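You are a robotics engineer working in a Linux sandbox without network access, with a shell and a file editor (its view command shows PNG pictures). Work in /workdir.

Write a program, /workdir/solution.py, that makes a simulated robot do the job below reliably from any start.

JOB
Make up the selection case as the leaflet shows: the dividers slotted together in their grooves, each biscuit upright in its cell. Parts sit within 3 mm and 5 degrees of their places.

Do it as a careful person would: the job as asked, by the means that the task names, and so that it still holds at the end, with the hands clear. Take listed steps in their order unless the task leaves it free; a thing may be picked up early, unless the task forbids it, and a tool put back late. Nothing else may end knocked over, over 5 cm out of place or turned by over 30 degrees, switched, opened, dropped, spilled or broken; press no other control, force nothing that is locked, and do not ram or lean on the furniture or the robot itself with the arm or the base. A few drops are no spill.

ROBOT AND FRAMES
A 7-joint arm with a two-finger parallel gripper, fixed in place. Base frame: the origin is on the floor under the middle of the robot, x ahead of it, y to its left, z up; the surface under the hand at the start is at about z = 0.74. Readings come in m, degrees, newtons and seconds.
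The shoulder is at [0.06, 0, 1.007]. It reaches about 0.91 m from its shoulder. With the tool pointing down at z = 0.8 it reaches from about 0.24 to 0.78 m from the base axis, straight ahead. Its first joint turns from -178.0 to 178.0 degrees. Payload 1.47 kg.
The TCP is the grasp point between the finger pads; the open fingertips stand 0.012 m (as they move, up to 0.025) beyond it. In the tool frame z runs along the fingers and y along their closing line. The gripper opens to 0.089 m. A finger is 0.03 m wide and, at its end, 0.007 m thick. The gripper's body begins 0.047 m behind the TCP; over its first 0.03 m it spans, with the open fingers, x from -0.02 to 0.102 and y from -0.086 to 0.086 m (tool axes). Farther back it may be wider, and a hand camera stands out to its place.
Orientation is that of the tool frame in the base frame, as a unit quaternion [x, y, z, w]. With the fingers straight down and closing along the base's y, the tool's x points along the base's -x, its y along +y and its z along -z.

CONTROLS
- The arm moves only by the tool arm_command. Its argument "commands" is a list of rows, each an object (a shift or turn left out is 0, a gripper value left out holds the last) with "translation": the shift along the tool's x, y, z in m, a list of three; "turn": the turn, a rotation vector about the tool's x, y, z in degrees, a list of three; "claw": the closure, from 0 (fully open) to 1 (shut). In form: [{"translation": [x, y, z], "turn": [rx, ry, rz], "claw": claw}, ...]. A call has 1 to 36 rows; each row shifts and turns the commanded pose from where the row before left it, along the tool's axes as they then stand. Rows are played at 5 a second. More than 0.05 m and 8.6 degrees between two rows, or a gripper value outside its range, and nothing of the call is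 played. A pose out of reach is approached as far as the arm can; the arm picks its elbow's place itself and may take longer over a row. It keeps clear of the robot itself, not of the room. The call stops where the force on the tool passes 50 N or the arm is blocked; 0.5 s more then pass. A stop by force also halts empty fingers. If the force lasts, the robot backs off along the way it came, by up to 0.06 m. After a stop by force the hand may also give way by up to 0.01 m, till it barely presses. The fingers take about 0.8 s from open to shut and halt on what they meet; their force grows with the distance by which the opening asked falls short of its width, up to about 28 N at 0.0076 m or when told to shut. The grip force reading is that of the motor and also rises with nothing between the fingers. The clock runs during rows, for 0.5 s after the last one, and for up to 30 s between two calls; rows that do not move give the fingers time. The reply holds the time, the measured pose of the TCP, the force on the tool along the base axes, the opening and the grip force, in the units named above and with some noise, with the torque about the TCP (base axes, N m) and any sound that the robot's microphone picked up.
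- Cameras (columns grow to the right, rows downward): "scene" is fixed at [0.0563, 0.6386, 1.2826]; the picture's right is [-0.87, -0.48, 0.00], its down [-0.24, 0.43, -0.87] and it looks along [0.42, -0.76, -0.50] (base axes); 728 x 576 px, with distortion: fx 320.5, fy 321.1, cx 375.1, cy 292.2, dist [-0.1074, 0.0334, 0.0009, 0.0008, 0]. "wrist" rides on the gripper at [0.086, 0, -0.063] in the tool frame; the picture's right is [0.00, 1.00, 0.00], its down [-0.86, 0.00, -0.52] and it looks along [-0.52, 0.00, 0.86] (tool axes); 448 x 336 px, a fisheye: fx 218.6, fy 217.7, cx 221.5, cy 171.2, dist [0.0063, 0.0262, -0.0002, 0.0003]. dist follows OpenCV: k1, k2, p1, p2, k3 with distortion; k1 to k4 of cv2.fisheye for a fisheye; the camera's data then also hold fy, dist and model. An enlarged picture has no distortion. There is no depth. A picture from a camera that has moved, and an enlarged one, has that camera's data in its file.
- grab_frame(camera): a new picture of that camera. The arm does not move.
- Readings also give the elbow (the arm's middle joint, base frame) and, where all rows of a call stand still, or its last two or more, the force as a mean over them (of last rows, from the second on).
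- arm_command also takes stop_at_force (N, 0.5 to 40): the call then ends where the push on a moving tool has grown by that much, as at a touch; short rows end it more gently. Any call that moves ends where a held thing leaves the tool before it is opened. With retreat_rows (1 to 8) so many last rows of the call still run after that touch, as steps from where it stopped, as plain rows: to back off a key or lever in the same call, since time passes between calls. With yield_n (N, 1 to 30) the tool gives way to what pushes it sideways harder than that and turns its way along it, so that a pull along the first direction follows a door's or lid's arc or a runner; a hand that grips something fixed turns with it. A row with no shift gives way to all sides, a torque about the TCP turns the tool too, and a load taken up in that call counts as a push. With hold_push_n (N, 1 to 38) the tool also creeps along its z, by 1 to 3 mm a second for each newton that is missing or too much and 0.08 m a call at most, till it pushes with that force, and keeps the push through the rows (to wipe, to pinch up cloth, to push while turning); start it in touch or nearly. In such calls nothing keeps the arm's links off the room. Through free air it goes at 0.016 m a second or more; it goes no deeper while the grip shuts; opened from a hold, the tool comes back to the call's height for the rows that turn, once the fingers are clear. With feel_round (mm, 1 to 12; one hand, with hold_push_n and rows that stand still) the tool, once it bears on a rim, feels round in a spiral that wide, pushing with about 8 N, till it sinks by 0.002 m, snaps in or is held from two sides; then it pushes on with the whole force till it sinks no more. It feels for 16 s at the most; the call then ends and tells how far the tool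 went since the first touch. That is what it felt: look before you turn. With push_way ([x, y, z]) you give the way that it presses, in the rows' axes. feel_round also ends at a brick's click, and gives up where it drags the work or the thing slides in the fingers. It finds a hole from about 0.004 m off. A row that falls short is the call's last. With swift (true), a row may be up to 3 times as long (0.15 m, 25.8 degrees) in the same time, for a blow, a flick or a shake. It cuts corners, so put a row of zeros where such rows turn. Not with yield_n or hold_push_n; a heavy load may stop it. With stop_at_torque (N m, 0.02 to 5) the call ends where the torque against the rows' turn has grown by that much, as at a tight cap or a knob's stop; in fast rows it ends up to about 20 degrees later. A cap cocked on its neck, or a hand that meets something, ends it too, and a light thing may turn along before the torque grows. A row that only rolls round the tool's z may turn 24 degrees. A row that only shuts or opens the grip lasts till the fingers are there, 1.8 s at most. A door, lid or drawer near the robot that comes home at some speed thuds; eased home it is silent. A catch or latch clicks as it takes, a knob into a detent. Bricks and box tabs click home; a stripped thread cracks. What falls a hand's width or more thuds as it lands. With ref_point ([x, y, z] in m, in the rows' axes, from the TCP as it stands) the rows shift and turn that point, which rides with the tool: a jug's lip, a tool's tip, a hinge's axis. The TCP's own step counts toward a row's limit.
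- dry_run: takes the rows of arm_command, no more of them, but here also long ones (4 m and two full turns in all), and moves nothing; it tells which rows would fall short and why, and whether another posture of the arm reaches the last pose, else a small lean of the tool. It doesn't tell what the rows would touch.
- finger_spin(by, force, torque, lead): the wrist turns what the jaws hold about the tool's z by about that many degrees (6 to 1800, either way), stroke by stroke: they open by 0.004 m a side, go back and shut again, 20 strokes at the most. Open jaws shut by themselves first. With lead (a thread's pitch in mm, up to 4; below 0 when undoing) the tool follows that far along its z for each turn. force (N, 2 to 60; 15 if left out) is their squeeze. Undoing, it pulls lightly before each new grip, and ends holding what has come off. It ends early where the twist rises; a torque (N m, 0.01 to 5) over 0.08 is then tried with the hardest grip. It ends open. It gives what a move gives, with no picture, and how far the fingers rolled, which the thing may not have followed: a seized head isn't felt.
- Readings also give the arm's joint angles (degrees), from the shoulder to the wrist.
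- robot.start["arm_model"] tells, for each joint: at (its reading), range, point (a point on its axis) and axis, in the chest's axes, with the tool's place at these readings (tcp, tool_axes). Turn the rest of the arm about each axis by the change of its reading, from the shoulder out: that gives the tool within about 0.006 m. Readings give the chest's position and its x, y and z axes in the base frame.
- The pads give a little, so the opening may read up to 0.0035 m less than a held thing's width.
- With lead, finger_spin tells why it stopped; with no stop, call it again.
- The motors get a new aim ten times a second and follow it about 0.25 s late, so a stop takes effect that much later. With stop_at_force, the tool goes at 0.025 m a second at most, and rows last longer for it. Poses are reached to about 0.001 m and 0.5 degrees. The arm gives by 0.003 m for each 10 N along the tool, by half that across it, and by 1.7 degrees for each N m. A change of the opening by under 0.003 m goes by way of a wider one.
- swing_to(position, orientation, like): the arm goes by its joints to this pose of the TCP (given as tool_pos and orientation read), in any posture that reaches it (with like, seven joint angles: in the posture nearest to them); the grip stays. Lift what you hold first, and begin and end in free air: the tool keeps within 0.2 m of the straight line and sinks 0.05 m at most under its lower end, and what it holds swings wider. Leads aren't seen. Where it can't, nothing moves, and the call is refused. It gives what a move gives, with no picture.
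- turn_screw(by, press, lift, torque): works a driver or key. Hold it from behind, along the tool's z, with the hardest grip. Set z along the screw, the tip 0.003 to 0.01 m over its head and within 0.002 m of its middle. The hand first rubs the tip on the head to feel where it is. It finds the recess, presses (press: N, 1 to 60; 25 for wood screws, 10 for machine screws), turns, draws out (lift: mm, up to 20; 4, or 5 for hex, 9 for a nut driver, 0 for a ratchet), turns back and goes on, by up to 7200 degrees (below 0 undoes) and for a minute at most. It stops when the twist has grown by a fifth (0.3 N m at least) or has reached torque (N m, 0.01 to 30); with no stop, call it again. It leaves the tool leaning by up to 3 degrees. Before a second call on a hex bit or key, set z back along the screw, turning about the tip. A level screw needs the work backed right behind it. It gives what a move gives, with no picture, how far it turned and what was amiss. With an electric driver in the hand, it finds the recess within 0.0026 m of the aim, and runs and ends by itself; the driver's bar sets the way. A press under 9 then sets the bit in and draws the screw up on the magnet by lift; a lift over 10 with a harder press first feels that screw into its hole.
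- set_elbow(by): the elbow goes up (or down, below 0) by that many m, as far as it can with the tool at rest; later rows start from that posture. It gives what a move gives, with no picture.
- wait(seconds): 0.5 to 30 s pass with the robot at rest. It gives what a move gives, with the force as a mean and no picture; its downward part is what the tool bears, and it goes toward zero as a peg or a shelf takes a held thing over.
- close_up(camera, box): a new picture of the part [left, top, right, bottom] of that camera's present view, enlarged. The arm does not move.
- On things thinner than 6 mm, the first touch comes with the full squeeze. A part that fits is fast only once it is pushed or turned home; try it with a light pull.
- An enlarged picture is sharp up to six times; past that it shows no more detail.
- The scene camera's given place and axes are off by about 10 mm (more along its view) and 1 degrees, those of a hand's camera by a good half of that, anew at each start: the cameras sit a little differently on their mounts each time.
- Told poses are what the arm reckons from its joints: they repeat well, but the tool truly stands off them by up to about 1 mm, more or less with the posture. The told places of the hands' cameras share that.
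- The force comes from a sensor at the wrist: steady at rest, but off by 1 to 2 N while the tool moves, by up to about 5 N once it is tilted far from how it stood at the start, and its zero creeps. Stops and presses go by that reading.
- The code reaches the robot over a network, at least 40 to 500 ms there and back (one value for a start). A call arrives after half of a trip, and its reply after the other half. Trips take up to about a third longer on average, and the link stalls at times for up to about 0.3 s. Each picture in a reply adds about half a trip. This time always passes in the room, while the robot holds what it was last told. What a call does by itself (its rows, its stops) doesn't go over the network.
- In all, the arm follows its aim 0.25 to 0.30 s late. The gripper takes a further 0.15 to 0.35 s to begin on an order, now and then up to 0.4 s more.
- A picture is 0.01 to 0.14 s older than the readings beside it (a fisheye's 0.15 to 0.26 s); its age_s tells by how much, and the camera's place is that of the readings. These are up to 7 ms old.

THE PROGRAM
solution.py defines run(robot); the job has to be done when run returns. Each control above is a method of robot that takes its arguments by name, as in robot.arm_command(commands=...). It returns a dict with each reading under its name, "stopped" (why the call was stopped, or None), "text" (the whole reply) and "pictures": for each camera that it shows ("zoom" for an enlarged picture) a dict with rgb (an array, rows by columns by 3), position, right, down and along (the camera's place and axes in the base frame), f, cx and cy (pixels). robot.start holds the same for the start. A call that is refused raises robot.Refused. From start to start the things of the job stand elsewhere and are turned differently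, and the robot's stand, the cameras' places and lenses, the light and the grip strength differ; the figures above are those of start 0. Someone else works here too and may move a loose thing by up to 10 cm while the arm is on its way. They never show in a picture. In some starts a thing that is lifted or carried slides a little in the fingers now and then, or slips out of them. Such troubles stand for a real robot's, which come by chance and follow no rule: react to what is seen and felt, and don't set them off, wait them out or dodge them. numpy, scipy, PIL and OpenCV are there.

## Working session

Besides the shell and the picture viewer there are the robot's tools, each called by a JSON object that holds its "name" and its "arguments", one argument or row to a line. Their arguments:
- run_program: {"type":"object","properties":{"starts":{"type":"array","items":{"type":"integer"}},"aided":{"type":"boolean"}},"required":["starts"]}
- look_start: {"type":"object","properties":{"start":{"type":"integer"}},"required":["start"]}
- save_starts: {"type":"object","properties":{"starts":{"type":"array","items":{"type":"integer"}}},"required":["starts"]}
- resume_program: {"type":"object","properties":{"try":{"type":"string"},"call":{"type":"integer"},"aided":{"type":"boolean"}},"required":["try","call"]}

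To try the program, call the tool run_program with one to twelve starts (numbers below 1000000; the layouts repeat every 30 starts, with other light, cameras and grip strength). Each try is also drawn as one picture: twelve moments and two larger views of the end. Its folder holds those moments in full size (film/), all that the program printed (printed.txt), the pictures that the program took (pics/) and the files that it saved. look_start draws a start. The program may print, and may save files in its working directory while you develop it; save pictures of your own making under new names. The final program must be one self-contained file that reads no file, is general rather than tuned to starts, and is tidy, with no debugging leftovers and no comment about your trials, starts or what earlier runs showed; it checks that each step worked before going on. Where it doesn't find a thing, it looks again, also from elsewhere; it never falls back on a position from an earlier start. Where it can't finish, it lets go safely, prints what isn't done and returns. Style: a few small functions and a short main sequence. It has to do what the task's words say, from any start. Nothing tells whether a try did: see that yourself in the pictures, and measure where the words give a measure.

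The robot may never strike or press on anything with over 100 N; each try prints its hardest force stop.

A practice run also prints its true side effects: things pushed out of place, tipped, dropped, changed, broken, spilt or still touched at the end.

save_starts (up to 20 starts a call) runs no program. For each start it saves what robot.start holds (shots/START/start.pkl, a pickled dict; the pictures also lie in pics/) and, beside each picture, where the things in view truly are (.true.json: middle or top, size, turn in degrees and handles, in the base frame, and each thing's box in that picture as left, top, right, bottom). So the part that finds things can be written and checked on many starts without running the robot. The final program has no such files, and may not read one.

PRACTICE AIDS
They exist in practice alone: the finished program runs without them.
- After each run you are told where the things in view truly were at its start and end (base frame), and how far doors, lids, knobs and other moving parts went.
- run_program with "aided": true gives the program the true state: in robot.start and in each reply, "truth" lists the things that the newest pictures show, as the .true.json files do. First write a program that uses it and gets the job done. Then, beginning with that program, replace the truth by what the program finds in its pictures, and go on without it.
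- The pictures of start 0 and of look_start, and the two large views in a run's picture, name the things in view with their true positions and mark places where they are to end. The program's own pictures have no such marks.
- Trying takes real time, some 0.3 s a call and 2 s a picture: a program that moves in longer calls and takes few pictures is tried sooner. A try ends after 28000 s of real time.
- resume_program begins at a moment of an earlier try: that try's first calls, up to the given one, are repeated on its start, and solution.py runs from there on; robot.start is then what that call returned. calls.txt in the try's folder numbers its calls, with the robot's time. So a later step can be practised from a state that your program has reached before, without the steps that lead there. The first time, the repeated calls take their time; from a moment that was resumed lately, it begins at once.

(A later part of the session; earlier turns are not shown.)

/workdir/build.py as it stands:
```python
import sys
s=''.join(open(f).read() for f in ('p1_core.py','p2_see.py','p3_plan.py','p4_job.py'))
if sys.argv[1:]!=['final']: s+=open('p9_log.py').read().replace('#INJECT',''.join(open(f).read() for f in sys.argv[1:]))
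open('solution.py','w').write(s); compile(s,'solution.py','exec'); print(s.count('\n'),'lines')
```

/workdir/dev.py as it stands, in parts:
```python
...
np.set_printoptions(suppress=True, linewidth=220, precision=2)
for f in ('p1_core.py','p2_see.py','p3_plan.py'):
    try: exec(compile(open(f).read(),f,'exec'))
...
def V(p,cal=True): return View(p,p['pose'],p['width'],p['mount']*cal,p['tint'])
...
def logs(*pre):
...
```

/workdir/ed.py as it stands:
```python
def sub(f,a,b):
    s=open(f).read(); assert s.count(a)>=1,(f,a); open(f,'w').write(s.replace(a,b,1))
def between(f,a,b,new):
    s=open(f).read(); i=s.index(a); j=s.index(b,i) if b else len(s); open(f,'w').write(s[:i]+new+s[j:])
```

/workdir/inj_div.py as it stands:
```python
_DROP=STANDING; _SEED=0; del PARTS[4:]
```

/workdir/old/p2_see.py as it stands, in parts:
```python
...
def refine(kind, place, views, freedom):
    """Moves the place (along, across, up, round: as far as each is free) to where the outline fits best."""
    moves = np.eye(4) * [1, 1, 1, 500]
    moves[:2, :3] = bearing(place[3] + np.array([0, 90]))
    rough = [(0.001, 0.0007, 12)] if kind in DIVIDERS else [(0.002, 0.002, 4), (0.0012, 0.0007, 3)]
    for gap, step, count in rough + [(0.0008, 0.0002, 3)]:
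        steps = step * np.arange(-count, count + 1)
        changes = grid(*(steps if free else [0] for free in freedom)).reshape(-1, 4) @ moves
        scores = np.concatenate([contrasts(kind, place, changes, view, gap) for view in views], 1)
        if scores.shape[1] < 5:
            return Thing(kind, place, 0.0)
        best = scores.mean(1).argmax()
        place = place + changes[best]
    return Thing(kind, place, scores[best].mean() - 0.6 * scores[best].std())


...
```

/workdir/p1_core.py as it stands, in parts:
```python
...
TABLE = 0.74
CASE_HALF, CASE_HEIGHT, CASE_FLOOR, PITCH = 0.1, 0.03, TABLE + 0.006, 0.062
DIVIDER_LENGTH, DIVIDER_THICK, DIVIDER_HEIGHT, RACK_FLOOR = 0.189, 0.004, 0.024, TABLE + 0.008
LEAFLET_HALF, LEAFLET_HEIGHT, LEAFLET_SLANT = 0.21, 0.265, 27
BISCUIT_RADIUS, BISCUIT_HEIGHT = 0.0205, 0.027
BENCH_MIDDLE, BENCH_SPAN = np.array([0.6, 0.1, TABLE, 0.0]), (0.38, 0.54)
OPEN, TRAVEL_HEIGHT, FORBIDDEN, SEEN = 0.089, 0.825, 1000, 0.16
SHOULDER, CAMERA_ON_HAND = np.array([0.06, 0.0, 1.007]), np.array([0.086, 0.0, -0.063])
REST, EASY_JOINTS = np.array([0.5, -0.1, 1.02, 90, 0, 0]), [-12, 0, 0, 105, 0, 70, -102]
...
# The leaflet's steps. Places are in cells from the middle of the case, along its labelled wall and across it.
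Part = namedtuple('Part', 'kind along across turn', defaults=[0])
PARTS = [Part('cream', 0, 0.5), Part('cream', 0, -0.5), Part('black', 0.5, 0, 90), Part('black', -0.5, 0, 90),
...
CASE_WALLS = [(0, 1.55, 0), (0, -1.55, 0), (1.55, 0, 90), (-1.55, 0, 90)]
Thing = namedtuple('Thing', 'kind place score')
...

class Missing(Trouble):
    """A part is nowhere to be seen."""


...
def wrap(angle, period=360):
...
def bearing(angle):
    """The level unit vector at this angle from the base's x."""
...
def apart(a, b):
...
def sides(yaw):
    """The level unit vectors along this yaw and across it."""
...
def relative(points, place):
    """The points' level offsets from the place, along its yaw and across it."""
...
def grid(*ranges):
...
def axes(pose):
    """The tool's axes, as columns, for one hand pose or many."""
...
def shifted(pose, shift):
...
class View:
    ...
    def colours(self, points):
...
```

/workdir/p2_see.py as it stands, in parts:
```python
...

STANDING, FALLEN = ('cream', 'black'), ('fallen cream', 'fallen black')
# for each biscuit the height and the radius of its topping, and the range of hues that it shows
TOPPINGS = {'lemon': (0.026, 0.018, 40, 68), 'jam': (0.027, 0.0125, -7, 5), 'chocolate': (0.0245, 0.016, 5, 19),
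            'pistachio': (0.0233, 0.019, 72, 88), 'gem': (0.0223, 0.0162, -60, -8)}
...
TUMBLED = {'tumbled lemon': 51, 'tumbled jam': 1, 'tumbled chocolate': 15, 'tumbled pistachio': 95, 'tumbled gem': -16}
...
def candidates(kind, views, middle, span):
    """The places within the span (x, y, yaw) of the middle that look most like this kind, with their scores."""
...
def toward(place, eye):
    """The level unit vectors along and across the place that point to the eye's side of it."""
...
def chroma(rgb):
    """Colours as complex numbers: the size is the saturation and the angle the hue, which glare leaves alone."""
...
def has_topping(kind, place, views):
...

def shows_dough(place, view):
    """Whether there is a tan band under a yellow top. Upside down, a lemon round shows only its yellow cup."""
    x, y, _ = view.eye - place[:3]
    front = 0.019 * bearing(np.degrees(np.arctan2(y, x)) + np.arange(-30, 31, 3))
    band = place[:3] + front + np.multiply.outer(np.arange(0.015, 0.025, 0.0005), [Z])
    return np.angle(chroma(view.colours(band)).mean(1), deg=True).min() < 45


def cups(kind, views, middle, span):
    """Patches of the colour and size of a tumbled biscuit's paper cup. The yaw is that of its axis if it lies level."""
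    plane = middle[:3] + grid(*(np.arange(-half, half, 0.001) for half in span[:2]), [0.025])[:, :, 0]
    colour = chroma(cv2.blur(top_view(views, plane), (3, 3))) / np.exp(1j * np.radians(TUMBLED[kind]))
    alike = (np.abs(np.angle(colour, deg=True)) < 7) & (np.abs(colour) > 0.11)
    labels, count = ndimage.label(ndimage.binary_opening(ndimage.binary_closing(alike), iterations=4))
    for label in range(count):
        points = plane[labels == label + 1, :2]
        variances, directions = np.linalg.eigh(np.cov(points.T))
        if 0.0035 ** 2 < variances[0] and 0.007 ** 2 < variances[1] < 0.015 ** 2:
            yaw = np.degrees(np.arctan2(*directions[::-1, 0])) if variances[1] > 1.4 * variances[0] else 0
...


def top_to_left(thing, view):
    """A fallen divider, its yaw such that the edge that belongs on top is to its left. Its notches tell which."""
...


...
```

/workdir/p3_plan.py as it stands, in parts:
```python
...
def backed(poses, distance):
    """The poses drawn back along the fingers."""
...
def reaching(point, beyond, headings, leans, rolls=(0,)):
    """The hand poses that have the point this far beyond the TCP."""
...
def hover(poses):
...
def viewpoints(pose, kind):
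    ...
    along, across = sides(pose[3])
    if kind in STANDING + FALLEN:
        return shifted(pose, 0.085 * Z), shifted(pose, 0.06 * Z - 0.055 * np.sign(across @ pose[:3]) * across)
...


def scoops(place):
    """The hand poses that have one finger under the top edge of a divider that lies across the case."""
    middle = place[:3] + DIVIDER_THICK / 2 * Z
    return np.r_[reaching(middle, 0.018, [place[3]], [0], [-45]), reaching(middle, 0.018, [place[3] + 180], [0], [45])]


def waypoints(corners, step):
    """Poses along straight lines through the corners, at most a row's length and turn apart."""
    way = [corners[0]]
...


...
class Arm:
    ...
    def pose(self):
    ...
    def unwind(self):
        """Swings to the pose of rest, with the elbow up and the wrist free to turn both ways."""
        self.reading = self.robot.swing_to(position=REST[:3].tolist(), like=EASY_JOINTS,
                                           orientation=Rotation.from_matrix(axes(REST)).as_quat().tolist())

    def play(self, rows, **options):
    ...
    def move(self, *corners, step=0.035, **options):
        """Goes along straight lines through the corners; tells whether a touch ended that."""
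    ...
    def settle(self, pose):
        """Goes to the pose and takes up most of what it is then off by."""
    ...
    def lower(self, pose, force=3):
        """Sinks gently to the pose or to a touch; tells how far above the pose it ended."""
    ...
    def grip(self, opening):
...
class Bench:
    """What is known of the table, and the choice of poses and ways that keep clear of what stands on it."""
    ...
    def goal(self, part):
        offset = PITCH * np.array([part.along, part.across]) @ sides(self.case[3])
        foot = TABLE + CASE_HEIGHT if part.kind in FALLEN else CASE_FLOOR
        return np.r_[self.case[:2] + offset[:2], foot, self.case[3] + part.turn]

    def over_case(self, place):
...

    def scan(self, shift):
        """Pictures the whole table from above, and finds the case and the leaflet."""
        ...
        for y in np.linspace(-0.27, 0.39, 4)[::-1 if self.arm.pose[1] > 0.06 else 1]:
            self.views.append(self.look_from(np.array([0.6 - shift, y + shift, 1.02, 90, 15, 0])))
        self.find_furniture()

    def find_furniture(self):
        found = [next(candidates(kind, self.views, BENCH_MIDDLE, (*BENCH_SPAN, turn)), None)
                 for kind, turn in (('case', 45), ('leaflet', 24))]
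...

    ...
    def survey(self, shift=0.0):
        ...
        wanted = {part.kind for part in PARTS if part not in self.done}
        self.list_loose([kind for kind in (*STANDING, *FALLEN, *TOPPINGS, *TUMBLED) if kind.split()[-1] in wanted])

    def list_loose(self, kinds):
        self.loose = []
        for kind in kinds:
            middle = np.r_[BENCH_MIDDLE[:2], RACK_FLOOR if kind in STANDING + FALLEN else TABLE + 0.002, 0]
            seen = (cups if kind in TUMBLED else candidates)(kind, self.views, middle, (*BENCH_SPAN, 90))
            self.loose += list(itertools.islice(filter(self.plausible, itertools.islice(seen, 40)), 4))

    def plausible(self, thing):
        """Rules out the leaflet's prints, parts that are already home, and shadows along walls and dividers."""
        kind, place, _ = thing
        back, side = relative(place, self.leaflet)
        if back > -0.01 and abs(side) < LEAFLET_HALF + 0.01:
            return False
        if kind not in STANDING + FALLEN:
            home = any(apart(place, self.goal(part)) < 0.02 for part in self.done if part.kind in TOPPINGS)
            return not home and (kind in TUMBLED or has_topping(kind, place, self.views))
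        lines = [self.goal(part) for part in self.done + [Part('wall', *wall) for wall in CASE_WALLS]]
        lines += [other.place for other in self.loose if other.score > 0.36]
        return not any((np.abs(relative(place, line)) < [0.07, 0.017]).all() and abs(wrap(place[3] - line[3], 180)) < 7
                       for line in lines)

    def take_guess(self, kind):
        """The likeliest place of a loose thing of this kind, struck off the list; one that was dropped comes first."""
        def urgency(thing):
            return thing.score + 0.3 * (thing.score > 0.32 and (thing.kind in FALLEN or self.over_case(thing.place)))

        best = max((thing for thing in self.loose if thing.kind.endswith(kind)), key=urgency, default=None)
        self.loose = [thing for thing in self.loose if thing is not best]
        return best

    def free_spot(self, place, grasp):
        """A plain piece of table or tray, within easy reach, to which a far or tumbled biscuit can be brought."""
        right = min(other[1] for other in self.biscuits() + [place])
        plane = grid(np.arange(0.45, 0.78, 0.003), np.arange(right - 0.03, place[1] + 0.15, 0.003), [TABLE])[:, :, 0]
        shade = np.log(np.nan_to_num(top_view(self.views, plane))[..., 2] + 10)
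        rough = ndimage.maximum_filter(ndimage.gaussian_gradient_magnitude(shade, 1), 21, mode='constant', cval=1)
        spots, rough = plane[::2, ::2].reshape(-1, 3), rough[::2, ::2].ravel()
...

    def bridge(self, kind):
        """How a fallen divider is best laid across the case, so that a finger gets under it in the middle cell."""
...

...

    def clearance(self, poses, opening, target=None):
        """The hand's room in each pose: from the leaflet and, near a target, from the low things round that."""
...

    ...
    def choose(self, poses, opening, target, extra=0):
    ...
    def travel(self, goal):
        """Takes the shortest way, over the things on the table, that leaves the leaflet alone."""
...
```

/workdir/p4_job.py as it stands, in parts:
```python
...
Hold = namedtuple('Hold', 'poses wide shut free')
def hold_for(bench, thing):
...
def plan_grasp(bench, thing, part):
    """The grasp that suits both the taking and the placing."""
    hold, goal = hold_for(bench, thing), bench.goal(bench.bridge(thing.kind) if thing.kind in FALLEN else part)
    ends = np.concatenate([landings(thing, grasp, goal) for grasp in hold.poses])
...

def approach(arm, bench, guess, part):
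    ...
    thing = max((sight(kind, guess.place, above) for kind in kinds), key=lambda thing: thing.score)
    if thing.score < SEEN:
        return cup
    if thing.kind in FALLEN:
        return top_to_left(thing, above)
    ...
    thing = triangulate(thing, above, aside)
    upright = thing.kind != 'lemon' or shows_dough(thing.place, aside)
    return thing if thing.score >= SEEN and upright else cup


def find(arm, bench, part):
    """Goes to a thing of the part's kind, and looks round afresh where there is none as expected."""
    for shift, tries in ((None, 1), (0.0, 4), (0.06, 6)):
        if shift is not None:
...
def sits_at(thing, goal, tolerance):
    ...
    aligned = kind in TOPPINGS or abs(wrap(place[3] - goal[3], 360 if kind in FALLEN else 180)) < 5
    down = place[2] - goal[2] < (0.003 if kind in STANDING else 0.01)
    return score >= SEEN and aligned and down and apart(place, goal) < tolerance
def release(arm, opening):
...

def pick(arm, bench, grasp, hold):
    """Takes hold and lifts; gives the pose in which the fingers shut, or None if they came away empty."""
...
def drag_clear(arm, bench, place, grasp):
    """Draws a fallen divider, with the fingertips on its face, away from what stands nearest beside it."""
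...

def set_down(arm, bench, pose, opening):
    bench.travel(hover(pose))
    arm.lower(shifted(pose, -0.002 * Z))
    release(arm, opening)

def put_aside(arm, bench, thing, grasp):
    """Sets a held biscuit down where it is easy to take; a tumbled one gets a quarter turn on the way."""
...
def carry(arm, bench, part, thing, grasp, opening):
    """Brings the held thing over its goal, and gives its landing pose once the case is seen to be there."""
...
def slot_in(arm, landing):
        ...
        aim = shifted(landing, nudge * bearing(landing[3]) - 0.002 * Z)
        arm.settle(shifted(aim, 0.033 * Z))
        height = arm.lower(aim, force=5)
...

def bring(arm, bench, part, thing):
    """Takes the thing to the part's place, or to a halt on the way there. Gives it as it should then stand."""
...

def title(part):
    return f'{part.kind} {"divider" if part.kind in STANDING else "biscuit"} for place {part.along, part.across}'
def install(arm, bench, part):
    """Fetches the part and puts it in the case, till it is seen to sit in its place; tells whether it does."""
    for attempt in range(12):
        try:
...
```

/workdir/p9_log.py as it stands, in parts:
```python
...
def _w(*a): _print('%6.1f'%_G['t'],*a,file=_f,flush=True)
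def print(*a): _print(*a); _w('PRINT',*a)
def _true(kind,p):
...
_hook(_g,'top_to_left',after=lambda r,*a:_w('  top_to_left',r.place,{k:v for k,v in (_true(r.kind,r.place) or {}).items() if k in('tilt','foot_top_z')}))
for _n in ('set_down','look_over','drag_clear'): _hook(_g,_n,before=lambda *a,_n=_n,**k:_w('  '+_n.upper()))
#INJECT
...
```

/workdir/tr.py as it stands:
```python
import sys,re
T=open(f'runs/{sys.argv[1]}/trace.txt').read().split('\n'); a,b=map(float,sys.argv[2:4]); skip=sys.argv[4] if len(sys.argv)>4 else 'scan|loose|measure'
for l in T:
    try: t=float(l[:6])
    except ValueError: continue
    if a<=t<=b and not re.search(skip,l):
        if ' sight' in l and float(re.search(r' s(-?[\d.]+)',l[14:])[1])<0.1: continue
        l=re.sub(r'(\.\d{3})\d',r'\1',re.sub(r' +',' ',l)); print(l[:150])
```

```bash
cd /workdir && for f in p1_core p2_see p3_plan p4_job; do cp $f.py old/${f}_c4b.py; done; python3 - <<'E'
from ed import *
f='p1_core.py'
sub(f,"Part = namedtuple('Part', 'kind along across turn', defaults=[0])","Part = namedtuple('Part', 'kind along across turn foot', defaults=[0, CASE_FLOOR])")
f='p2_see.py'
sub(f,"""STANDING, FALLEN = ('cream', 'black'), ('fallen cream', 'fallen black')
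""","""STANDING, FALLEN = ('cream', 'black'), ('fallen cream', 'fallen black')
DIVIDERS = STANDING + FALLEN
""")
between(f,'def shows_dough','def cups','''def flank_fits(thing, view):
    """Whether a black divider is dark from the side, unlike a shadow, and a lemon round has dough under its top."""
    kind, place, _ = thing
    if kind == 'black':
        face = grid(np.linspace(-0.08, 0.08, 33), [0.002], [0.012, 0.016, 0.02]) @ [*toward(place, view.eye), Z]
        return np.median(view.colours(place[:3] + face)[..., 1]) < 0.42 * np.median(view.rgb[..., 1])
    x, y, _ = view.eye - place[:3]
    front = 0.019 * bearing(np.degrees(np.arctan2(y, x)) + np.arange(-30, 31, 3))
    band = place[:3] + front + np.multiply.outer(np.arange(0.015, 0.025, 0.0005), [Z])
    return kind != 'lemon' or np.angle(chroma(view.colours(band)).mean(1), deg=True).min() < 45


''')
sub(f,'def top_to_left','''def search(kind, views):
    """Places on the table for this kind, the likeliest first. Dividers may lie high, so each view is searched alone."""
    if kind in DIVIDERS:
        found = [candidates(kind, [view], np.r_[BENCH_MIDDLE[0], view.eye[1], RACK_FLOOR, 0], (0.3, 0.15, 90))
                 for view in views]
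    else:
        found = [(cups if kind in TUMBLED else candidates)(kind, views, shifted(BENCH_MIDDLE, 0.002 * Z), BENCH_SPAN)]
    return sorted((thing for things in found for thing in itertools.islice(things, 40)), key=lambda thing: -thing.score)


def top_to_left''')
for g in ('p2_see.py','p3_plan.py','p4_job.py'):
    s=open(g).read().replace('in STANDING + FALLEN','in DIVIDERS'); open(g,'w').write(s)
sub('p1_core.py','(0.38, 0.54)','(0.38, 0.54, 0)')
f='p3_plan.py'
sub(f,'(*BENCH_SPAN, turn)','(*BENCH_SPAN[:2], turn)')
between(f,'def scoops','def waypoints','''def scoops(place):
    """The hand poses that have one finger under the top edge of a divider that lies on the case's rim."""
    middle = np.r_[place[:2], TABLE + CASE_HEIGHT + DIVIDER_THICK / 2]
    return np.r_[reaching(middle, 0.016, [place[3]], [0], [-45]), reaching(middle, 0.016, [place[3] + 180], [0], [45])]


''')
sub(f,'''        self.reading = self.robot.swing_to(position=REST[:3].tolist(), like=EASY_JOINTS,
                                           orientation=Rotation.from_matrix(axes(REST)).as_quat().tolist())
''','''        with contextlib.suppress(self.robot.Refused):
            self.reading = self.robot.swing_to(position=REST[:3].tolist(), like=EASY_JOINTS,
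                                               orientation=Rotation.from_matrix(axes(REST)).as_quat().tolist())
''')
sub(f,'''        foot = TABLE + CASE_HEIGHT if part.kind in FALLEN else CASE_FLOOR
        return np.r_[self.case[:2] + offset[:2], foot, self.case[3] + part.turn]''','''        return np.r_[self.case[:2] + offset[:2], part.foot, self.case[3] + part.turn]''')
sub(f,'''    def scan(self, shift):''','''    def ease_arm(self):
        """Brings the elbow back up where it has wandered far round."""
        if abs(self.arm.reading['joint angles'][2]) > 45:
            with contextlib.suppress(Trouble):
                self.travel(np.r_[REST[:3], self.arm.pose[3], 0, 0])
            self.arm.unwind()

    def scan(self, shift):''')
sub(f,'''        self.find_furniture()

    def find_furniture''','''        self.find_furniture()
        self.ease_arm()

    def find_furniture''')
sub(f,'np.array([0.6 - shift, y + shift, 1.02, 90, 15, 0])','np.array([0.6 - abs(shift), y + shift, 1.02, 90, 15, 0])')
sub(f,'(*STANDING, *FALLEN, *TOPPINGS, *TUMBLED)','(*DIVIDERS, *TOPPINGS, *TUMBLED)')
between(f,'    def list_loose','    def free_spot','''    def list_loose(self, kinds):
        self.loose = []
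        for kind in kinds:
            for thing in itertools.islice(filter(self.plausible, search(kind, self.views)), 4):
                self.loose.append(thing)

    def is_home(self, thing):
        """Whether the thing is one of the parts that are already in their places."""
        return any(coincide(thing, self.goal(part)) for part in self.done
                   if (part.kind in DIVIDERS) == (thing.kind in DIVIDERS))

    def plausible(self, thing):
        """Rules out the leaflet's prints, parts that are home or listed already, and shadows along the case's walls."""
        kind, place, _ = thing
        back, side = relative(place, self.leaflet)
        if back > -0.02 and abs(side) < LEAFLET_HALF + 0.02 or self.is_home(thing):
            return False
        if kind not in DIVIDERS:
            return kind in TUMBLED or has_topping(kind, place, self.views)
        lines = [other.place for other in self.loose if other.kind == kind or other.score > thing.score]
        lines += [self.goal(Part('wall', *wall)) for wall in CASE_WALLS if kind in STANDING or thing.score < 0.42]
        return not any(coincide(thing, line) for line in lines)

    def take_guess(self, kind):
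        """The likeliest loose thing of this kind, struck off the list: dropped ones first, hemmed-in ones last."""
        def urgency(thing):
            dropped = thing.kind in FALLEN or self.over_case(thing.place)
            hemmed_in = any(other.kind == 'black' != kind and other.score > 0.34
                            and apart(other.place, thing.place) < 0.055 for other in self.loose)
            return thing.score + (thing.score > 0.32) * (0.2 + 0.15 * dropped - 0.2 * hemmed_in)

        best = max((thing for thing in self.loose if thing.kind.endswith(kind)), key=urgency, default=None)
        self.loose = [thing for thing in self.loose if thing is not best]
        return best

''')
between(f,'    def bridge','    def clearance','''    def corner(self, kind):
        """A level rest for a dropped divider: across the case's nearest corner, where a finger gets under its edge."""
        rests = [Part(kind, *1.11 * sides(turn)[1, :2], turn, TABLE + CASE_HEIGHT) for turn in range(45, 360, 90)]
        return min(rests, key=lambda rest: apart(self.goal(rest), SHOULDER))

''')
sub('p2_see.py','def top_to_left','''def coincide(thing, place):
    """Whether the thing is roughly at this place."""
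    if thing.kind not in DIVIDERS:
        return apart(thing.place, place) < 0.02
    return (np.abs(relative(thing.place, place)) < [0.07, 0.017]).all() and abs(wrap(thing.place[3] - place[3], 180)) < 7


def top_to_left''')
f='p4_job.py'
sub(f,'''    if thing.score < SEEN:
        return cup
    if thing.kind in FALLEN:''','''    if thing.score < SEEN or bench.is_home(thing):
        return cup
    if thing.kind in FALLEN:''')
sub(f,'''    upright = thing.kind != 'lemon' or shows_dough(thing.place, aside)
    return thing if thing.score >= SEEN and upright else cup
''','''    return thing if thing.score >= SEEN and flank_fits(thing, aside) else cup
''')
sub(f,"bench.goal(bench.bridge(thing.kind) if thing.kind in FALLEN else part)","bench.goal(bench.corner(thing.kind) if thing.kind in FALLEN else part)")
sub(f,"((None, 1), (0.0, 4), (0.06, 6))","((None, 1), (0.0, 4), (0.075, 6), (-0.075, 8))")
sub(f,"(0.003 if kind in STANDING else 0.01)","(0.003 if kind in STANDING else 0.025 if kind in FALLEN else 0.01)")
between(f,'def pick(','def set_down','''def pick(arm, bench, hold, grasps, leeway=0.01):
    """Tries the grasps in turn, each to within the leeway of its depth, and lifts. Gives the pose that took hold."""
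    for grasp in grasps:
        bench.travel(hover(grasp))
        arm.grip(hold.wide)
        arm.settle(backed(grasp, 0.012 + leeway))
        short = arm.lower(grasp, force=4)
        if short < leeway:
            if short > 0.0015:
                arm.move(shifted(arm.pose, 0.0005 * Z))
            arm.grip(hold.shut)
        if arm.holding:
            arm.taken_from = arm.pose, hold.wide
            arm.move(shifted(arm.pose, 0.025 * Z), step=0.01)
            return arm.taken_from[0]
        release(arm, hold.wide)
    raise EmptyHanded('the fingers did not get hold of it')


''')
between(f,'def bring(','def title','''def drag_clear(arm, bench, grasp):
    """Feels which side of a fallen divider is blocked, and draws it the other way with the fingertips on its face."""
    def feel(shift):
        bench.travel(hover(shifted(grasp, shift)))
        return arm.lower(shifted(grasp, shift - 0.02 * Z))

    arm.grip(0.0)
    away = min(np.outer([0.02, -0.02], sides(grasp[3])[1]), key=feel)
    feel(0 * Z)
    pressed = shifted(arm.pose, -0.004 * Z)
    arm.move(pressed, shifted(pressed, 0.7 * away), step=0.003, stop_at_force=12)
    arm.move(hover(arm.pose))


def rescue(arm, bench, thing):
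    """Lays or stands a dropped divider across a corner of the case. Gives it as it should then be."""
    hold, rest = hold_for(bench, thing), bench.corner(thing.kind)
    middle = plan_grasp(bench, thing, rest)
    others = [shifted(middle, shift * bearing(middle[3]) - 0.015 * Z * (thing.kind in FALLEN)) for shift in (0.05, -0.05)]
    try:
        grasp = pick(arm, bench, hold, [middle, *others], leeway=0.035)
    except EmptyHanded:
        if thing.kind in FALLEN:
            drag_clear(arm, bench, middle)
        raise
    arm.move(hover(arm.pose))
    set_down(arm, bench, carry(arm, bench, rest, thing, grasp, hold.free), hold.free)
    return Thing(thing.kind, bench.goal(rest), 1.0)


def bring(arm, bench, part, thing):
    """Takes the thing to the part's place, or to a halt on the way there. Gives it as it should then stand."""
    astray = thing.kind in FALLEN or thing.kind in STANDING and thing.place[2] > RACK_FLOOR + 0.004
    if astray and not sits_at(thing, bench.goal(bench.corner(thing.kind)), 0.005):
        return rescue(arm, bench, thing)
    if thing.kind in FALLEN:
        hold = Hold(scoops(thing.place), 0.026, 0.0, 0.02)
        grasp = pick(arm, bench, hold, [bench.choose(hold.poses, hold.wide, thing.place)], leeway=0.02)
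        thing = Thing(part.kind, shifted(grasp[:4], -0.032 * Z), thing.score)
    else:
        hold = hold_for(bench, thing)
        grasp = pick(arm, bench, hold, [plan_grasp(bench, thing, part)])
    if thing.kind in TUMBLED or thing.kind in TOPPINGS and grasp[4] > 22:  # such a lean does not fit into a cell
        return put_aside(arm, bench, thing, grasp)
    landing = carry(arm, bench, part, thing, grasp, hold.free)
    (slot_in if part.kind in STANDING else stand_in)(arm, landing)
    release(arm, hold.free)
    return Thing(part.kind, bench.goal(part), 1.0)


def free_hand(arm, bench):
    """Puts back what a failed step left in the hand."""
    bench.ease_arm()
    if arm.holding:
        set_down(arm, bench, *arm.taken_from)


''')
sub(f,"arm.settle(shifted(aim, 0.033 * Z))","arm.settle(shifted(aim, 0.038 * Z))")
sub(f,"arm.lower(shifted(pose, -0.002 * Z))\n    release","arm.lower(shifted(pose, -0.006 * Z))\n    release")
sub(f,"for attempt in range(12):","for attempt in range(15):")
sub('p1_core.py','class Missing','''class EmptyHanded(Trouble):
    """The fingers shut on nothing."""


class Missing''')
sub('p9_log.py',"'drag_clear')","'drag_clear','rescue')")
E
python3 build.py inj_div.py inj_drop.py; python3 -m pyflakes solution.py 2>&1 | head; cat > t_list.py <<'E'
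from dev import *
D=logs(*sys.argv[1:])
for r,L in D.items():
    b=Bench(None); b.views=[V(p) for p in L[:4]]; t=time.time(); b.find_furniture(); b.list_loose([*STANDING]); 
    print(r[-2:],' '.join('%s(%.2f,%.2f)%.2f'%(t.kind[0],*t.place[:2],t.score) for t in b.loose),b.take_guess('cream').place[:2],round(time.time()-t))
E
python3 t_list.py 018
```

```text
1149 lines
python3.13: No module named pyflakes
60 c(0.60,0.30)0.48 c(0.57,0.29)0.46 c(0.62,0.03)0.24 c(0.84,0.60)0.20 b(0.64,0.32)0.56 b(0.68,0.34)0.53 b(0.49,-0.20)0.50 b(0.59,-0.30)0.43 [0.57 0.29] 4
61 c(0.57,0.49)0.46 c(0.53,0.49)0.40 c(0.57,0.30)0.27 c(0.64,0.27)0.25 b(0.65,0.48)0.57 b(0.61,0.49)0.55 b(0.64,-0.17)0.46 b(0.49,-0.00)0.45 [0.53 0.49] 4
62 c(0.60,0.28)0.48 c(0.56,0.28)0.45 c(0.67,0.08)0.26 c(0.60,0.03)0.24 b(0.68,0.29)0.63 b(0.64,0.29)0.56 b(0.49,-0.20)0.49 b(0.59,-0.08)0.37 [0.56 0.28] 4
63 c(0.58,0.31)0.53 c(0.62,0.30)0.49 c(0.58,0.12)0.21 c(0.84,0.60)0.21 b(0.70,0.28)0.67 b(0.66,0.29)0.58 b(0.49,-0.20)0.53 b(0.88,0.60)0.38 [0.58 0.31] 4
64 c(0.56,0.32)0.49 c(0.52,0.31)0.43 c(0.65,0.07)0.26 c(0.61,0.07)0.24 b(0.60,0.35)0.57 b(0.63,0.37)0.52 b(0.49,-0.16)0.50 b(0.64,-0.34)0.42 [0.52 0.31] 4
65 c(0.51,0.46)0.44 c(0.47,0.46)0.42 c(0.62,0.20)0.21 c(0.66,0.19)0.18 b(0.59,0.45)0.54 b(0.55,0.46)0.54 b(0.52,0.46)0.46 b(0.49,-0.04)0.42 [0.51 0.46] 4
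66 c(0.55,0.37)0.48 c(0.59,0.39)0.42 c(0.55,0.17)0.18 c(0.62,0.46)0.17 b(0.66,0.41)0.52 b(0.63,0.40)0.46 b(0.52,-0.30)0.39 b(0.49,-0.10)0.39 [0.55 0.37] 4
67 c(0.46,0.49)0.47 c(0.42,0.47)0.41 c(0.69,0.24)0.23 c(0.65,0.24)0.22 b(0.54,0.52)0.63 b(0.50,0.50)0.61 b(0.49,-0.00)0.53 b(0.64,-0.17)0.51 [0.42 0.47] 4
```

```bash
cd /workdir && python3 - <<'E'
from ed import *
sub('p3_plan.py','''            hemmed_in = any(other.kind == 'black' != kind and other.score > 0.34
                            and apart(other.place, thing.place) < 0.055 for other in self.loose)
''','''            hemmed_in = kind == 'cream' and any(apart(black, thing.place) < 0.055 for black in blacks[:2])
''')
sub('p3_plan.py','''
        best = max((thing for thing in self.loose if thing.kind.endswith(kind)), key=urgency''','''
        blacks = [thing.place for thing in self.loose if thing.kind == 'black']
        best = max((thing for thing in self.loose if thing.kind.endswith(kind)), key=urgency''')
sub('p9_log.py',"def print(*a): _print(*a); _w('PRINT',*a)","def print(*a): _w('PRINT',*a)")
E
python3 build.py inj_div.py inj_drop.py
```

```text
1149 lines
```

{"name": "run_program", "arguments": {
  "starts": [60,62,64,65,66,68,69,70],
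  "aided": true
}}

```text
start 60: the program ran to its end; ended at 168 s after 95 calls; force stops 0; side effects: sel divider0 is still touched; picture: runs/020_start60/film.png
truly, at the start (base frame, m): selection case middle [0.597, 0.047, 0.755], turned -98.0 degrees; cream divider middle [0.568, 0.287, 0.76], turned -66.0 degrees; cream divider middle [0.605, 0.303, 0.76], turned -66.0 degrees; black divider middle [0.641, 0.319, 0.76], turned -66.0 degrees; black divider middle [0.678, 0.335, 0.76], turned -66.0 degrees; iced gem middle [0.652, -0.277, 0.757], turned 69.0 degrees; chocolate cup middle [0.36, 0.091, 0.754], turned -144.0 degrees; pistachio macaron middle [0.786, -0.192, 0.754], turned 39.0 degrees; jam drop middle [0.329, -0.243, 0.754], turned 66.0 degrees; lemon round middle [0.82, -0.29, 0.754], turned -80.0 degrees; jam drop middle [0.529, -0.131, 0.757], turned -56.0 degrees; pistachio macaron middle [0.687, -0.13, 0.757], turned -33.0 degrees; chocolate cup middle [0.402, -0.166, 0.754], turned 4.0 degrees; iced gem middle [0.412, -0.012, 0.754], turned 157.0 degrees; fuse cap middle [0.528, 0.461, 0.751], turned 90.0 degrees; palm grip middle [0.468, 0.521, 0.753], turned 90.0 degrees
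truly, at the end (base frame, m): selection case middle [0.596, 0.045, 0.755], turned -98.0 degrees; cream divider middle [0.568, 0.117, 0.792], turned -90.0 degrees; cream divider middle [0.604, 0.307, 0.76], turned -66.0 degrees; black divider middle [0.642, 0.32, 0.76], turned -67.0 degrees; black divider middle [0.679, 0.336, 0.76], turned -67.0 degrees; iced gem middle [0.652, -0.277, 0.757], turned 69.0 degrees; chocolate cup middle [0.36, 0.091, 0.754], turned -144.0 degrees; pistachio macaron middle [0.786, -0.192, 0.754], turned 39.0 degrees; jam drop middle [0.329, -0.243, 0.754], turned 66.0 degrees; lemon round middle [0.82, -0.29, 0.754], turned -80.0 degrees; jam drop middle [0.529, -0.131, 0.757], turned -56.0 degrees; pistachio macaron middle [0.687, -0.13, 0.757], turned -33.0 degrees; chocolate cup middle [0.402, -0.166, 0.754], turned 4.0 degrees; iced gem middle [0.412, -0.012, 0.754], turned 157.0 degrees; divider rack middle [0.624, 0.312, 0.748], turned -67.0 degrees; selection leaflet middle [0.868, 0.122, 0.873], turned -91.0 degrees

start 62: the program ran to its end; ended at 205 s after 86 calls; force stops 0; side effects: sel divider0 is still touched; picture: runs/020_start62/film.png
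truly, at the start (base frame, m): selection case middle [0.611, 0.048, 0.755], turned -77.0 degrees; cream divider middle [0.566, 0.282, 0.76], turned -85.0 degrees; cream divider middle [0.605, 0.286, 0.76], turned -85.0 degrees; black divider middle [0.645, 0.289, 0.76], turned -85.0 degrees; black divider middle [0.685, 0.293, 0.76], turned -85.0 degrees; iced gem middle [0.369, -0.186, 0.754], turned -41.0 degrees; chocolate cup middle [0.398, -0.309, 0.754], turned -53.0 degrees; pistachio macaron middle [0.536, -0.273, 0.757], turned 110.0 degrees; jam drop middle [0.416, -0.095, 0.754], turned 74.0 degrees; lemon round middle [0.63, -0.284, 0.757], turned -7.0 degrees; jam drop middle [0.856, -0.208, 0.754], turned 109.0 degrees; pistachio macaron middle [0.428, 0.125, 0.754], turned -31.0 degrees; chocolate cup middle [0.443, 0.034, 0.754], turned 13.0 degrees; iced gem middle [0.596, -0.198, 0.757], turned 102.0 degrees; baking tray middle [0.593, -0.202, 0.744], turned -90.0 degrees
truly, at the end (base frame, m): selection case middle [0.611, 0.048, 0.755], turned -77.0 degrees; cream divider middle [0.566, 0.261, 0.784], turned -86.0 degrees; cream divider middle [0.604, 0.286, 0.76], turned -85.0 degrees; black divider middle [0.645, 0.289, 0.76], turned -85.0 degrees; black divider middle [0.685, 0.293, 0.76], turned -85.0 degrees; iced gem middle [0.369, -0.186, 0.754], turned -41.0 degrees; chocolate cup middle [0.398, -0.309, 0.754], turned -53.0 degrees; pistachio macaron middle [0.536, -0.273, 0.757], turned 110.0 degrees; jam drop middle [0.416, -0.095, 0.754], turned 74.0 degrees; lemon round middle [0.63, -0.284, 0.757], turned -7.0 degrees; jam drop middle [0.856, -0.208, 0.754], turned 109.0 degrees; pistachio macaron middle [0.428, 0.125, 0.754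], turned -31.0 degrees; chocolate cup middle [0.443, 0.034, 0.754], turned 13.0 degrees; iced gem middle [0.596, -0.198, 0.757], turned 102.0 degrees; divider rack middle [0.625, 0.288, 0.748], turned -85.0 degrees; timer knob middle [0.588, 0.461, 0.748], turned -50.0 degrees

start 64: the program ran to its end; ended at 95 s after 46 calls; force stops 0; side effects: sel divider0 is still touched; picture: runs/020_start64/film.png
truly, at the start (base frame, m): selection case middle [0.583, 0.085, 0.755], turned -89.0 degrees; cream divider middle [0.523, 0.304, 0.76], turned -60.0 degrees; cream divider middle [0.558, 0.324, 0.76], turned -60.0 degrees; black divider middle [0.593, 0.344, 0.76], turned -60.0 degrees; black divider middle [0.627, 0.364, 0.76], turned -60.0 degrees; iced gem middle [0.581, -0.158, 0.757], turned 78.0 degrees; chocolate cup middle [0.349, -0.233, 0.754], turned 18.0 degrees; pistachio macaron middle [0.649, -0.211, 0.757], turned 101.0 degrees; jam drop middle [0.57, -0.24, 0.757], turned 124.0 degrees; lemon round middle [0.764, -0.16, 0.754], turned 139.0 degrees; jam drop middle [0.383, 0.074, 0.754], turned 130.0 degrees; pistachio macaron middle [0.753, -0.279, 0.754], turned -117.0 degrees; chocolate cup middle [0.4, -0.012, 0.754], turned 108.0 degrees; iced gem middle [0.511, -0.17, 0.757], turned -15.0 degrees; baking tray middle [0.593, -0.152, 0.744], turned -90.0 degrees
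truly, at the end (base frame, m): selection case middle [0.583, 0.085, 0.755], turned -89.0 degrees; cream divider middle [0.523, 0.284, 0.794], turned -64.0 degrees; cream divider middle [0.558, 0.324, 0.76], turned -60.0 degrees; black divider middle [0.593, 0.344, 0.76], turned -60.0 degrees; black divider middle [0.627, 0.364, 0.76], turned -60.0 degrees; iced gem middle [0.581, -0.158, 0.757], turned 78.0 degrees; chocolate cup middle [0.349, -0.233, 0.754], turned 18.0 degrees; pistachio macaron middle [0.649, -0.211, 0.757], turned 101.0 degrees; jam drop middle [0.57, -0.24, 0.757], turned 124.0 degrees; lemon round middle [0.764, -0.16, 0.754], turned 139.0 degrees; jam drop middle [0.383, 0.074, 0.754], turned 130.0 degrees; pistachio macaron middle [0.753, -0.279, 0.754], turned -117.0 degrees; chocolate cup middle [0.4, -0.012, 0.754], turned 108.0 degrees; iced gem middle [0.511, -0.17, 0.757], turned -15.0 degrees; divider rack middle [0.575, 0.334, 0.748], turned -60.0 degrees; fuse cap middle [0.528, 0.511, 0.751], turned 90.0 degrees

start 65: the program ran to its end; ended at 1189 s after 553 calls; force stops 0; side effects: sel divider0 is still touched; picture: runs/020_start65/film.png
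truly, at the start (base frame, m): selection case middle [0.596, 0.208, 0.755], turned -90.0 degrees; cream divider middle [0.468, 0.462, 0.76], turned -97.0 degrees; cream divider middle [0.508, 0.457, 0.76], turned -97.0 degrees; black divider middle [0.548, 0.453, 0.76], turned -97.0 degrees; black divider middle [0.588, 0.448, 0.76], turned -97.0 degrees; iced gem middle [0.439, 0.187, 0.754], turned 117.0 degrees; chocolate cup middle [0.331, 0.026, 0.754], turned 0.0 degrees; pistachio macaron middle [0.852, -0.17, 0.754], turned -107.0 degrees; jam drop middle [0.563, -0.135, 0.757], turned -44.0 degrees; lemon round middle [0.69, -0.106, 0.757], turned -84.0 degrees; jam drop middle [0.363, 0.123, 0.754], turned 131.0 degrees; pistachio macaron middle [0.669, 0.03, 0.757], turned 11.0 degrees; chocolate cup middle [0.521, -0.009, 0.757], turned 5.0 degrees; iced gem middle [0.419, -0.05, 0.754], turned 12.0 degrees; baking tray middle [0.594, -0.045, 0.744], turned -90.0 degrees
truly, at the end (base frame, m): selection case middle [0.596, 0.208, 0.755], turned -90.0 degrees; cream divider middle [0.466, 0.47, 0.783], turned -97.0 degrees; cream divider middle [0.504, 0.461, 0.76], turned -97.0 degrees; black divider middle [0.544, 0.453, 0.76], turned -97.0 degrees; black divider middle [0.584, 0.449, 0.76], turned -97.0 degrees; iced gem middle [0.439, 0.187, 0.754], turned 117.0 degrees; chocolate cup middle [0.331, 0.026, 0.754], turned 0.0 degrees; pistachio macaron middle [0.852, -0.17, 0.754], turned -107.0 degrees; jam drop middle [0.563, -0.135, 0.757], turned -44.0 degrees; lemon round middle [0.69, -0.106, 0.757], turned -84.0 degrees; jam drop middle [0.363, 0.123, 0.754], turned 131.0 degrees; pistachio macaron middle [0.669, 0.03, 0.757], turned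 11.0 degrees; chocolate cup middle [0.521, -0.009, 0.757], turned 5.0 degrees; iced gem middle [0.419, -0.05, 0.754], turned 12.0 degrees; divider rack middle [0.524, 0.456, 0.748], turned -97.0 degrees; fuse cap middle [0.528, 0.611, 0.751], turned 90.0 degrees

start 66: the program ran to its end; ended at 92 s after 43 calls; force stops 0; side effects: sel divider0 is still touched; picture: runs/020_start66/film.png
truly, at the start (base frame, m): selection case middle [0.504, 0.156, 0.755], turned -90.0 degrees; cream divider middle [0.552, 0.373, 0.76], turned -71.0 degrees; cream divider middle [0.589, 0.386, 0.76], turned -71.0 degrees; black divider middle [0.627, 0.399, 0.76], turned -71.0 degrees; black divider middle [0.665, 0.412, 0.76], turned -71.0 degrees; iced gem middle [0.86, -0.156, 0.754], turned 12.0 degrees; chocolate cup middle [0.676, 0.221, 0.754], turned 126.0 degrees; pistachio macaron middle [0.672, -0.164, 0.757], turned 44.0 degrees; jam drop middle [0.532, -0.108, 0.757], turned -142.0 degrees; lemon round middle [0.777, -0.128, 0.754], turned 124.0 degrees; jam drop middle [0.406, -0.119, 0.754], turned -163.0 degrees; pistachio macaron middle [0.431, -0.216, 0.754], turned -114.0 degrees; chocolate cup middle [0.614, -0.236, 0.754], turned 159.0 degrees; iced gem middle [0.396, -0.047, 0.754], turned -14.0 degrees; baking tray middle [0.593, -0.102, 0.744], turned -90.0 degrees; divider rack middle [0.608, 0.393, 0.748], turned -71.0 degrees
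truly, at the end (base frame, m): selection case middle [0.504, 0.156, 0.755], turned -90.0 degrees; cream divider middle [0.523, 0.342, 0.782], turned -70.0 degrees; cream divider middle [0.589, 0.386, 0.76], turned -71.0 degrees; black divider middle [0.627, 0.399, 0.76], turned -71.0 degrees; black divider middle [0.665, 0.412, 0.76], turned -71.0 degrees; iced gem middle [0.86, -0.156, 0.754], turned 12.0 degrees; chocolate cup middle [0.676, 0.221, 0.754], turned 126.0 degrees; jam drop middle [0.406, -0.119, 0.754], turned -163.0 degrees; pistachio macaron middle [0.431, -0.216, 0.754], turned -114.0 degrees; iced gem middle [0.396, -0.047, 0.754], turned -14.0 degrees; divider rack middle [0.608, 0.392, 0.748], turned -71.0 degrees; fuse cap middle [0.528, 0.561, 0.751], turned 90.0 degrees; timer knob middle [0.588, 0.561, 0.748], turned -50.0 degrees; thumb nut middle [0.528, 0.621, 0.749], turned 90.0 degrees; palm grip middle [0.468, 0.621, 0.753], turned 90.0 degrees; thumb nut middle [0.588, 0.621, 0.749], turned 90.0 degrees

start 68: the program ran to its end; ended at 105 s after 43 calls; force stops 0; side effects: sel divider0 is still touched; picture: runs/020_start68/film.png
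truly, at the start (base frame, m): selection case middle [0.499, 0.166, 0.755], turned -1.0 degrees; cream divider middle [0.572, 0.399, 0.76], turned -87.0 degrees; cream divider middle [0.612, 0.401, 0.76], turned -87.0 degrees; black divider middle [0.652, 0.402, 0.76], turned -87.0 degrees; black divider middle [0.692, 0.404, 0.76], turned -87.0 degrees; iced gem middle [0.361, -0.14, 0.754], turned 45.0 degrees; chocolate cup middle [0.576, -0.174, 0.757], turned -10.0 degrees; pistachio macaron middle [0.668, -0.053, 0.757], turned -175.0 degrees; jam drop middle [0.642, -0.179, 0.757], turned -66.0 degrees; lemon round middle [0.766, -0.235, 0.754], turned -168.0 degrees; jam drop middle [0.676, 0.105, 0.754], turned 20.0 degrees; pistachio macaron middle [0.552, -0.107, 0.757], turned 165.0 degrees; chocolate cup middle [0.44, -0.203, 0.754], turned 61.0 degrees; iced gem middle [0.817, -0.169, 0.754], turned -87.0 degrees; baking tray middle [0.593, -0.102, 0.744], turned -90.0 degrees
truly, at the end (base frame, m): selection case middle [0.499, 0.166, 0.755], turned -1.0 degrees; cream divider middle [0.44, 0.202, 0.791], turned -34.0 degrees; cream divider middle [0.612, 0.401, 0.76], turned -87.0 degrees; black divider middle [0.652, 0.402, 0.76], turned -87.0 degrees; black divider middle [0.692, 0.404, 0.76], turned -87.0 degrees; iced gem middle [0.361, -0.14, 0.754], turned 45.0 degrees; chocolate cup middle [0.576, -0.174, 0.757], turned -10.0 degrees; pistachio macaron middle [0.668, -0.053, 0.757], turned -175.0 degrees; jam drop middle [0.642, -0.179, 0.757], turned -66.0 degrees; lemon round middle [0.766, -0.235, 0.754], turned -168.0 degrees; jam drop middle [0.676, 0.105, 0.754], turned 20.0 degrees; pistachio macaron middle [0.552, -0.107,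 0.757], turned 165.0 degrees; chocolate cup middle [0.44, -0.203, 0.754], turned 61.0 degrees; iced gem middle [0.817, -0.169, 0.754], turned -87.0 degrees; divider rack middle [0.632, 0.401, 0.748], turned -87.0 degrees; baking tray middle [0.593, -0.102, 0.744], turned -90.0 degrees

start 69: the program ran to its end; ended at 96 s after 46 calls; force stops 0; side effects: sel divider0 is still touched; picture: runs/020_start69/film.png
truly, at the start (base frame, m): selection case middle [0.596, 0.163, 0.755], turned -96.0 degrees; cream divider middle [0.497, 0.385, 0.76], turned -80.0 degrees; cream divider middle [0.537, 0.391, 0.76], turned -80.0 degrees; black divider middle [0.576, 0.398, 0.76], turned -80.0 degrees; black divider middle [0.616, 0.405, 0.76], turned -80.0 degrees; iced gem middle [0.592, -0.176, 0.757], turned 99.0 degrees; chocolate cup middle [0.314, -0.107, 0.754], turned 136.0 degrees; pistachio macaron middle [0.533, -0.183, 0.757], turned 80.0 degrees; jam drop middle [0.762, -0.122, 0.754], turned 81.0 degrees; lemon round middle [0.87, -0.127, 0.754], turned -36.0 degrees; jam drop middle [0.408, 0.099, 0.754], turned -31.0 degrees; pistachio macaron middle [0.566, -0.08, 0.757], turned 44.0 degrees; chocolate cup middle [0.382, -0.001, 0.754], turned 41.0 degrees; iced gem middle [0.666, -0.032, 0.757], turned 26.0 degrees
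truly, at the end (base frame, m): selection case middle [0.596, 0.163, 0.755], turned -96.0 degrees; cream divider middle [0.572, 0.234, 0.802], turned -96.0 degrees; cream divider middle [0.536, 0.391, 0.76], turned -80.0 degrees; black divider middle [0.575, 0.398, 0.76], turned -80.0 degrees; black divider middle [0.615, 0.405, 0.76], turned -80.0 degrees; iced gem middle [0.592, -0.176, 0.757], turned 99.0 degrees; chocolate cup middle [0.314, -0.107, 0.754], turned 136.0 degrees; pistachio macaron middle [0.533, -0.183, 0.757], turned 80.0 degrees; jam drop middle [0.762, -0.122, 0.754], turned 81.0 degrees; lemon round middle [0.87, -0.127, 0.754], turned -36.0 degrees; jam drop middle [0.408, 0.099, 0.754], turned -31.0 degrees; pistachio macaron middle [0.566, -0.08, 0.757], turned 44.0 degrees; chocolate cup middle [0.382, -0.001, 0.754], turned 41.0 degrees; iced gem middle [0.666, -0.032, 0.757], turned 26.0 degrees; divider rack middle [0.556, 0.395, 0.748], turned -80.0 degrees; selection leaflet middle [0.855, 0.179, 0.873], turned -84.0 degrees

start 70: the program ran to its end; ended at 195 s after 91 calls; force stops 0; side effects: sel divider0 is still touched; picture: runs/020_start70/film.png
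truly, at the start (base frame, m): selection case middle [0.592, 0.099, 0.755], turned 101.0 degrees; cream divider middle [0.487, 0.351, 0.76], turned -88.0 degrees; cream divider middle [0.527, 0.352, 0.76], turned -88.0 degrees; black divider middle [0.567, 0.354, 0.76], turned -88.0 degrees; black divider middle [0.607, 0.355, 0.76], turned -88.0 degrees; iced gem middle [0.718, -0.212, 0.757], turned -40.0 degrees; chocolate cup middle [0.763, 0.074, 0.754], turned -22.0 degrees; pistachio macaron middle [0.631, -0.108, 0.757], turned 44.0 degrees; jam drop middle [0.615, -0.288, 0.754], turned 171.0 degrees; lemon round middle [0.421, -0.158, 0.754], turned -13.0 degrees; jam drop middle [0.901, -0.215, 0.754], turned -26.0 degrees; pistachio macaron middle [0.446, -0.26, 0.754], turned 57.0 degrees; chocolate cup middle [0.401, -0.008, 0.754], turned 121.0 degrees; iced gem middle [0.547, -0.104, 0.757], turned 50.0 degrees; baking tray middle [0.643, -0.152, 0.744], turned -90.0 degrees
truly, at the end (base frame, m): selection case middle [0.592, 0.099, 0.755], turned 101.0 degrees; cream divider middle [0.604, 0.101, 0.808], turned -81.0 degrees; cream divider middle [0.562, 0.093, 0.758], turned -79.0 degrees; black divider middle [0.567, 0.353, 0.76], turned -89.0 degrees; black divider middle [0.607, 0.354, 0.76], turned -89.0 degrees; iced gem middle [0.718, -0.212, 0.757], turned -40.0 degrees; chocolate cup middle [0.763, 0.074, 0.754], turned -22.0 degrees; pistachio macaron middle [0.631, -0.108, 0.757], turned 44.0 degrees; jam drop middle [0.615, -0.288, 0.754], turned 171.0 degrees; lemon round middle [0.421, -0.158, 0.754], turned -13.0 degrees; jam drop middle [0.901, -0.215, 0.754], turned -26.0 degrees; pistachio macaron middle [0.446, -0.26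, 0.754], turned 57.0 degrees; chocolate cup middle [0.401, -0.008, 0.754], turned 121.0 degrees; iced gem middle [0.547, -0.104, 0.757], turned 50.0 degrees; baking tray middle [0.643, -0.152, 0.744], turned -90.0 degrees; divider rack middle [0.547, 0.353, 0.748], turned -89.0 degrees
```

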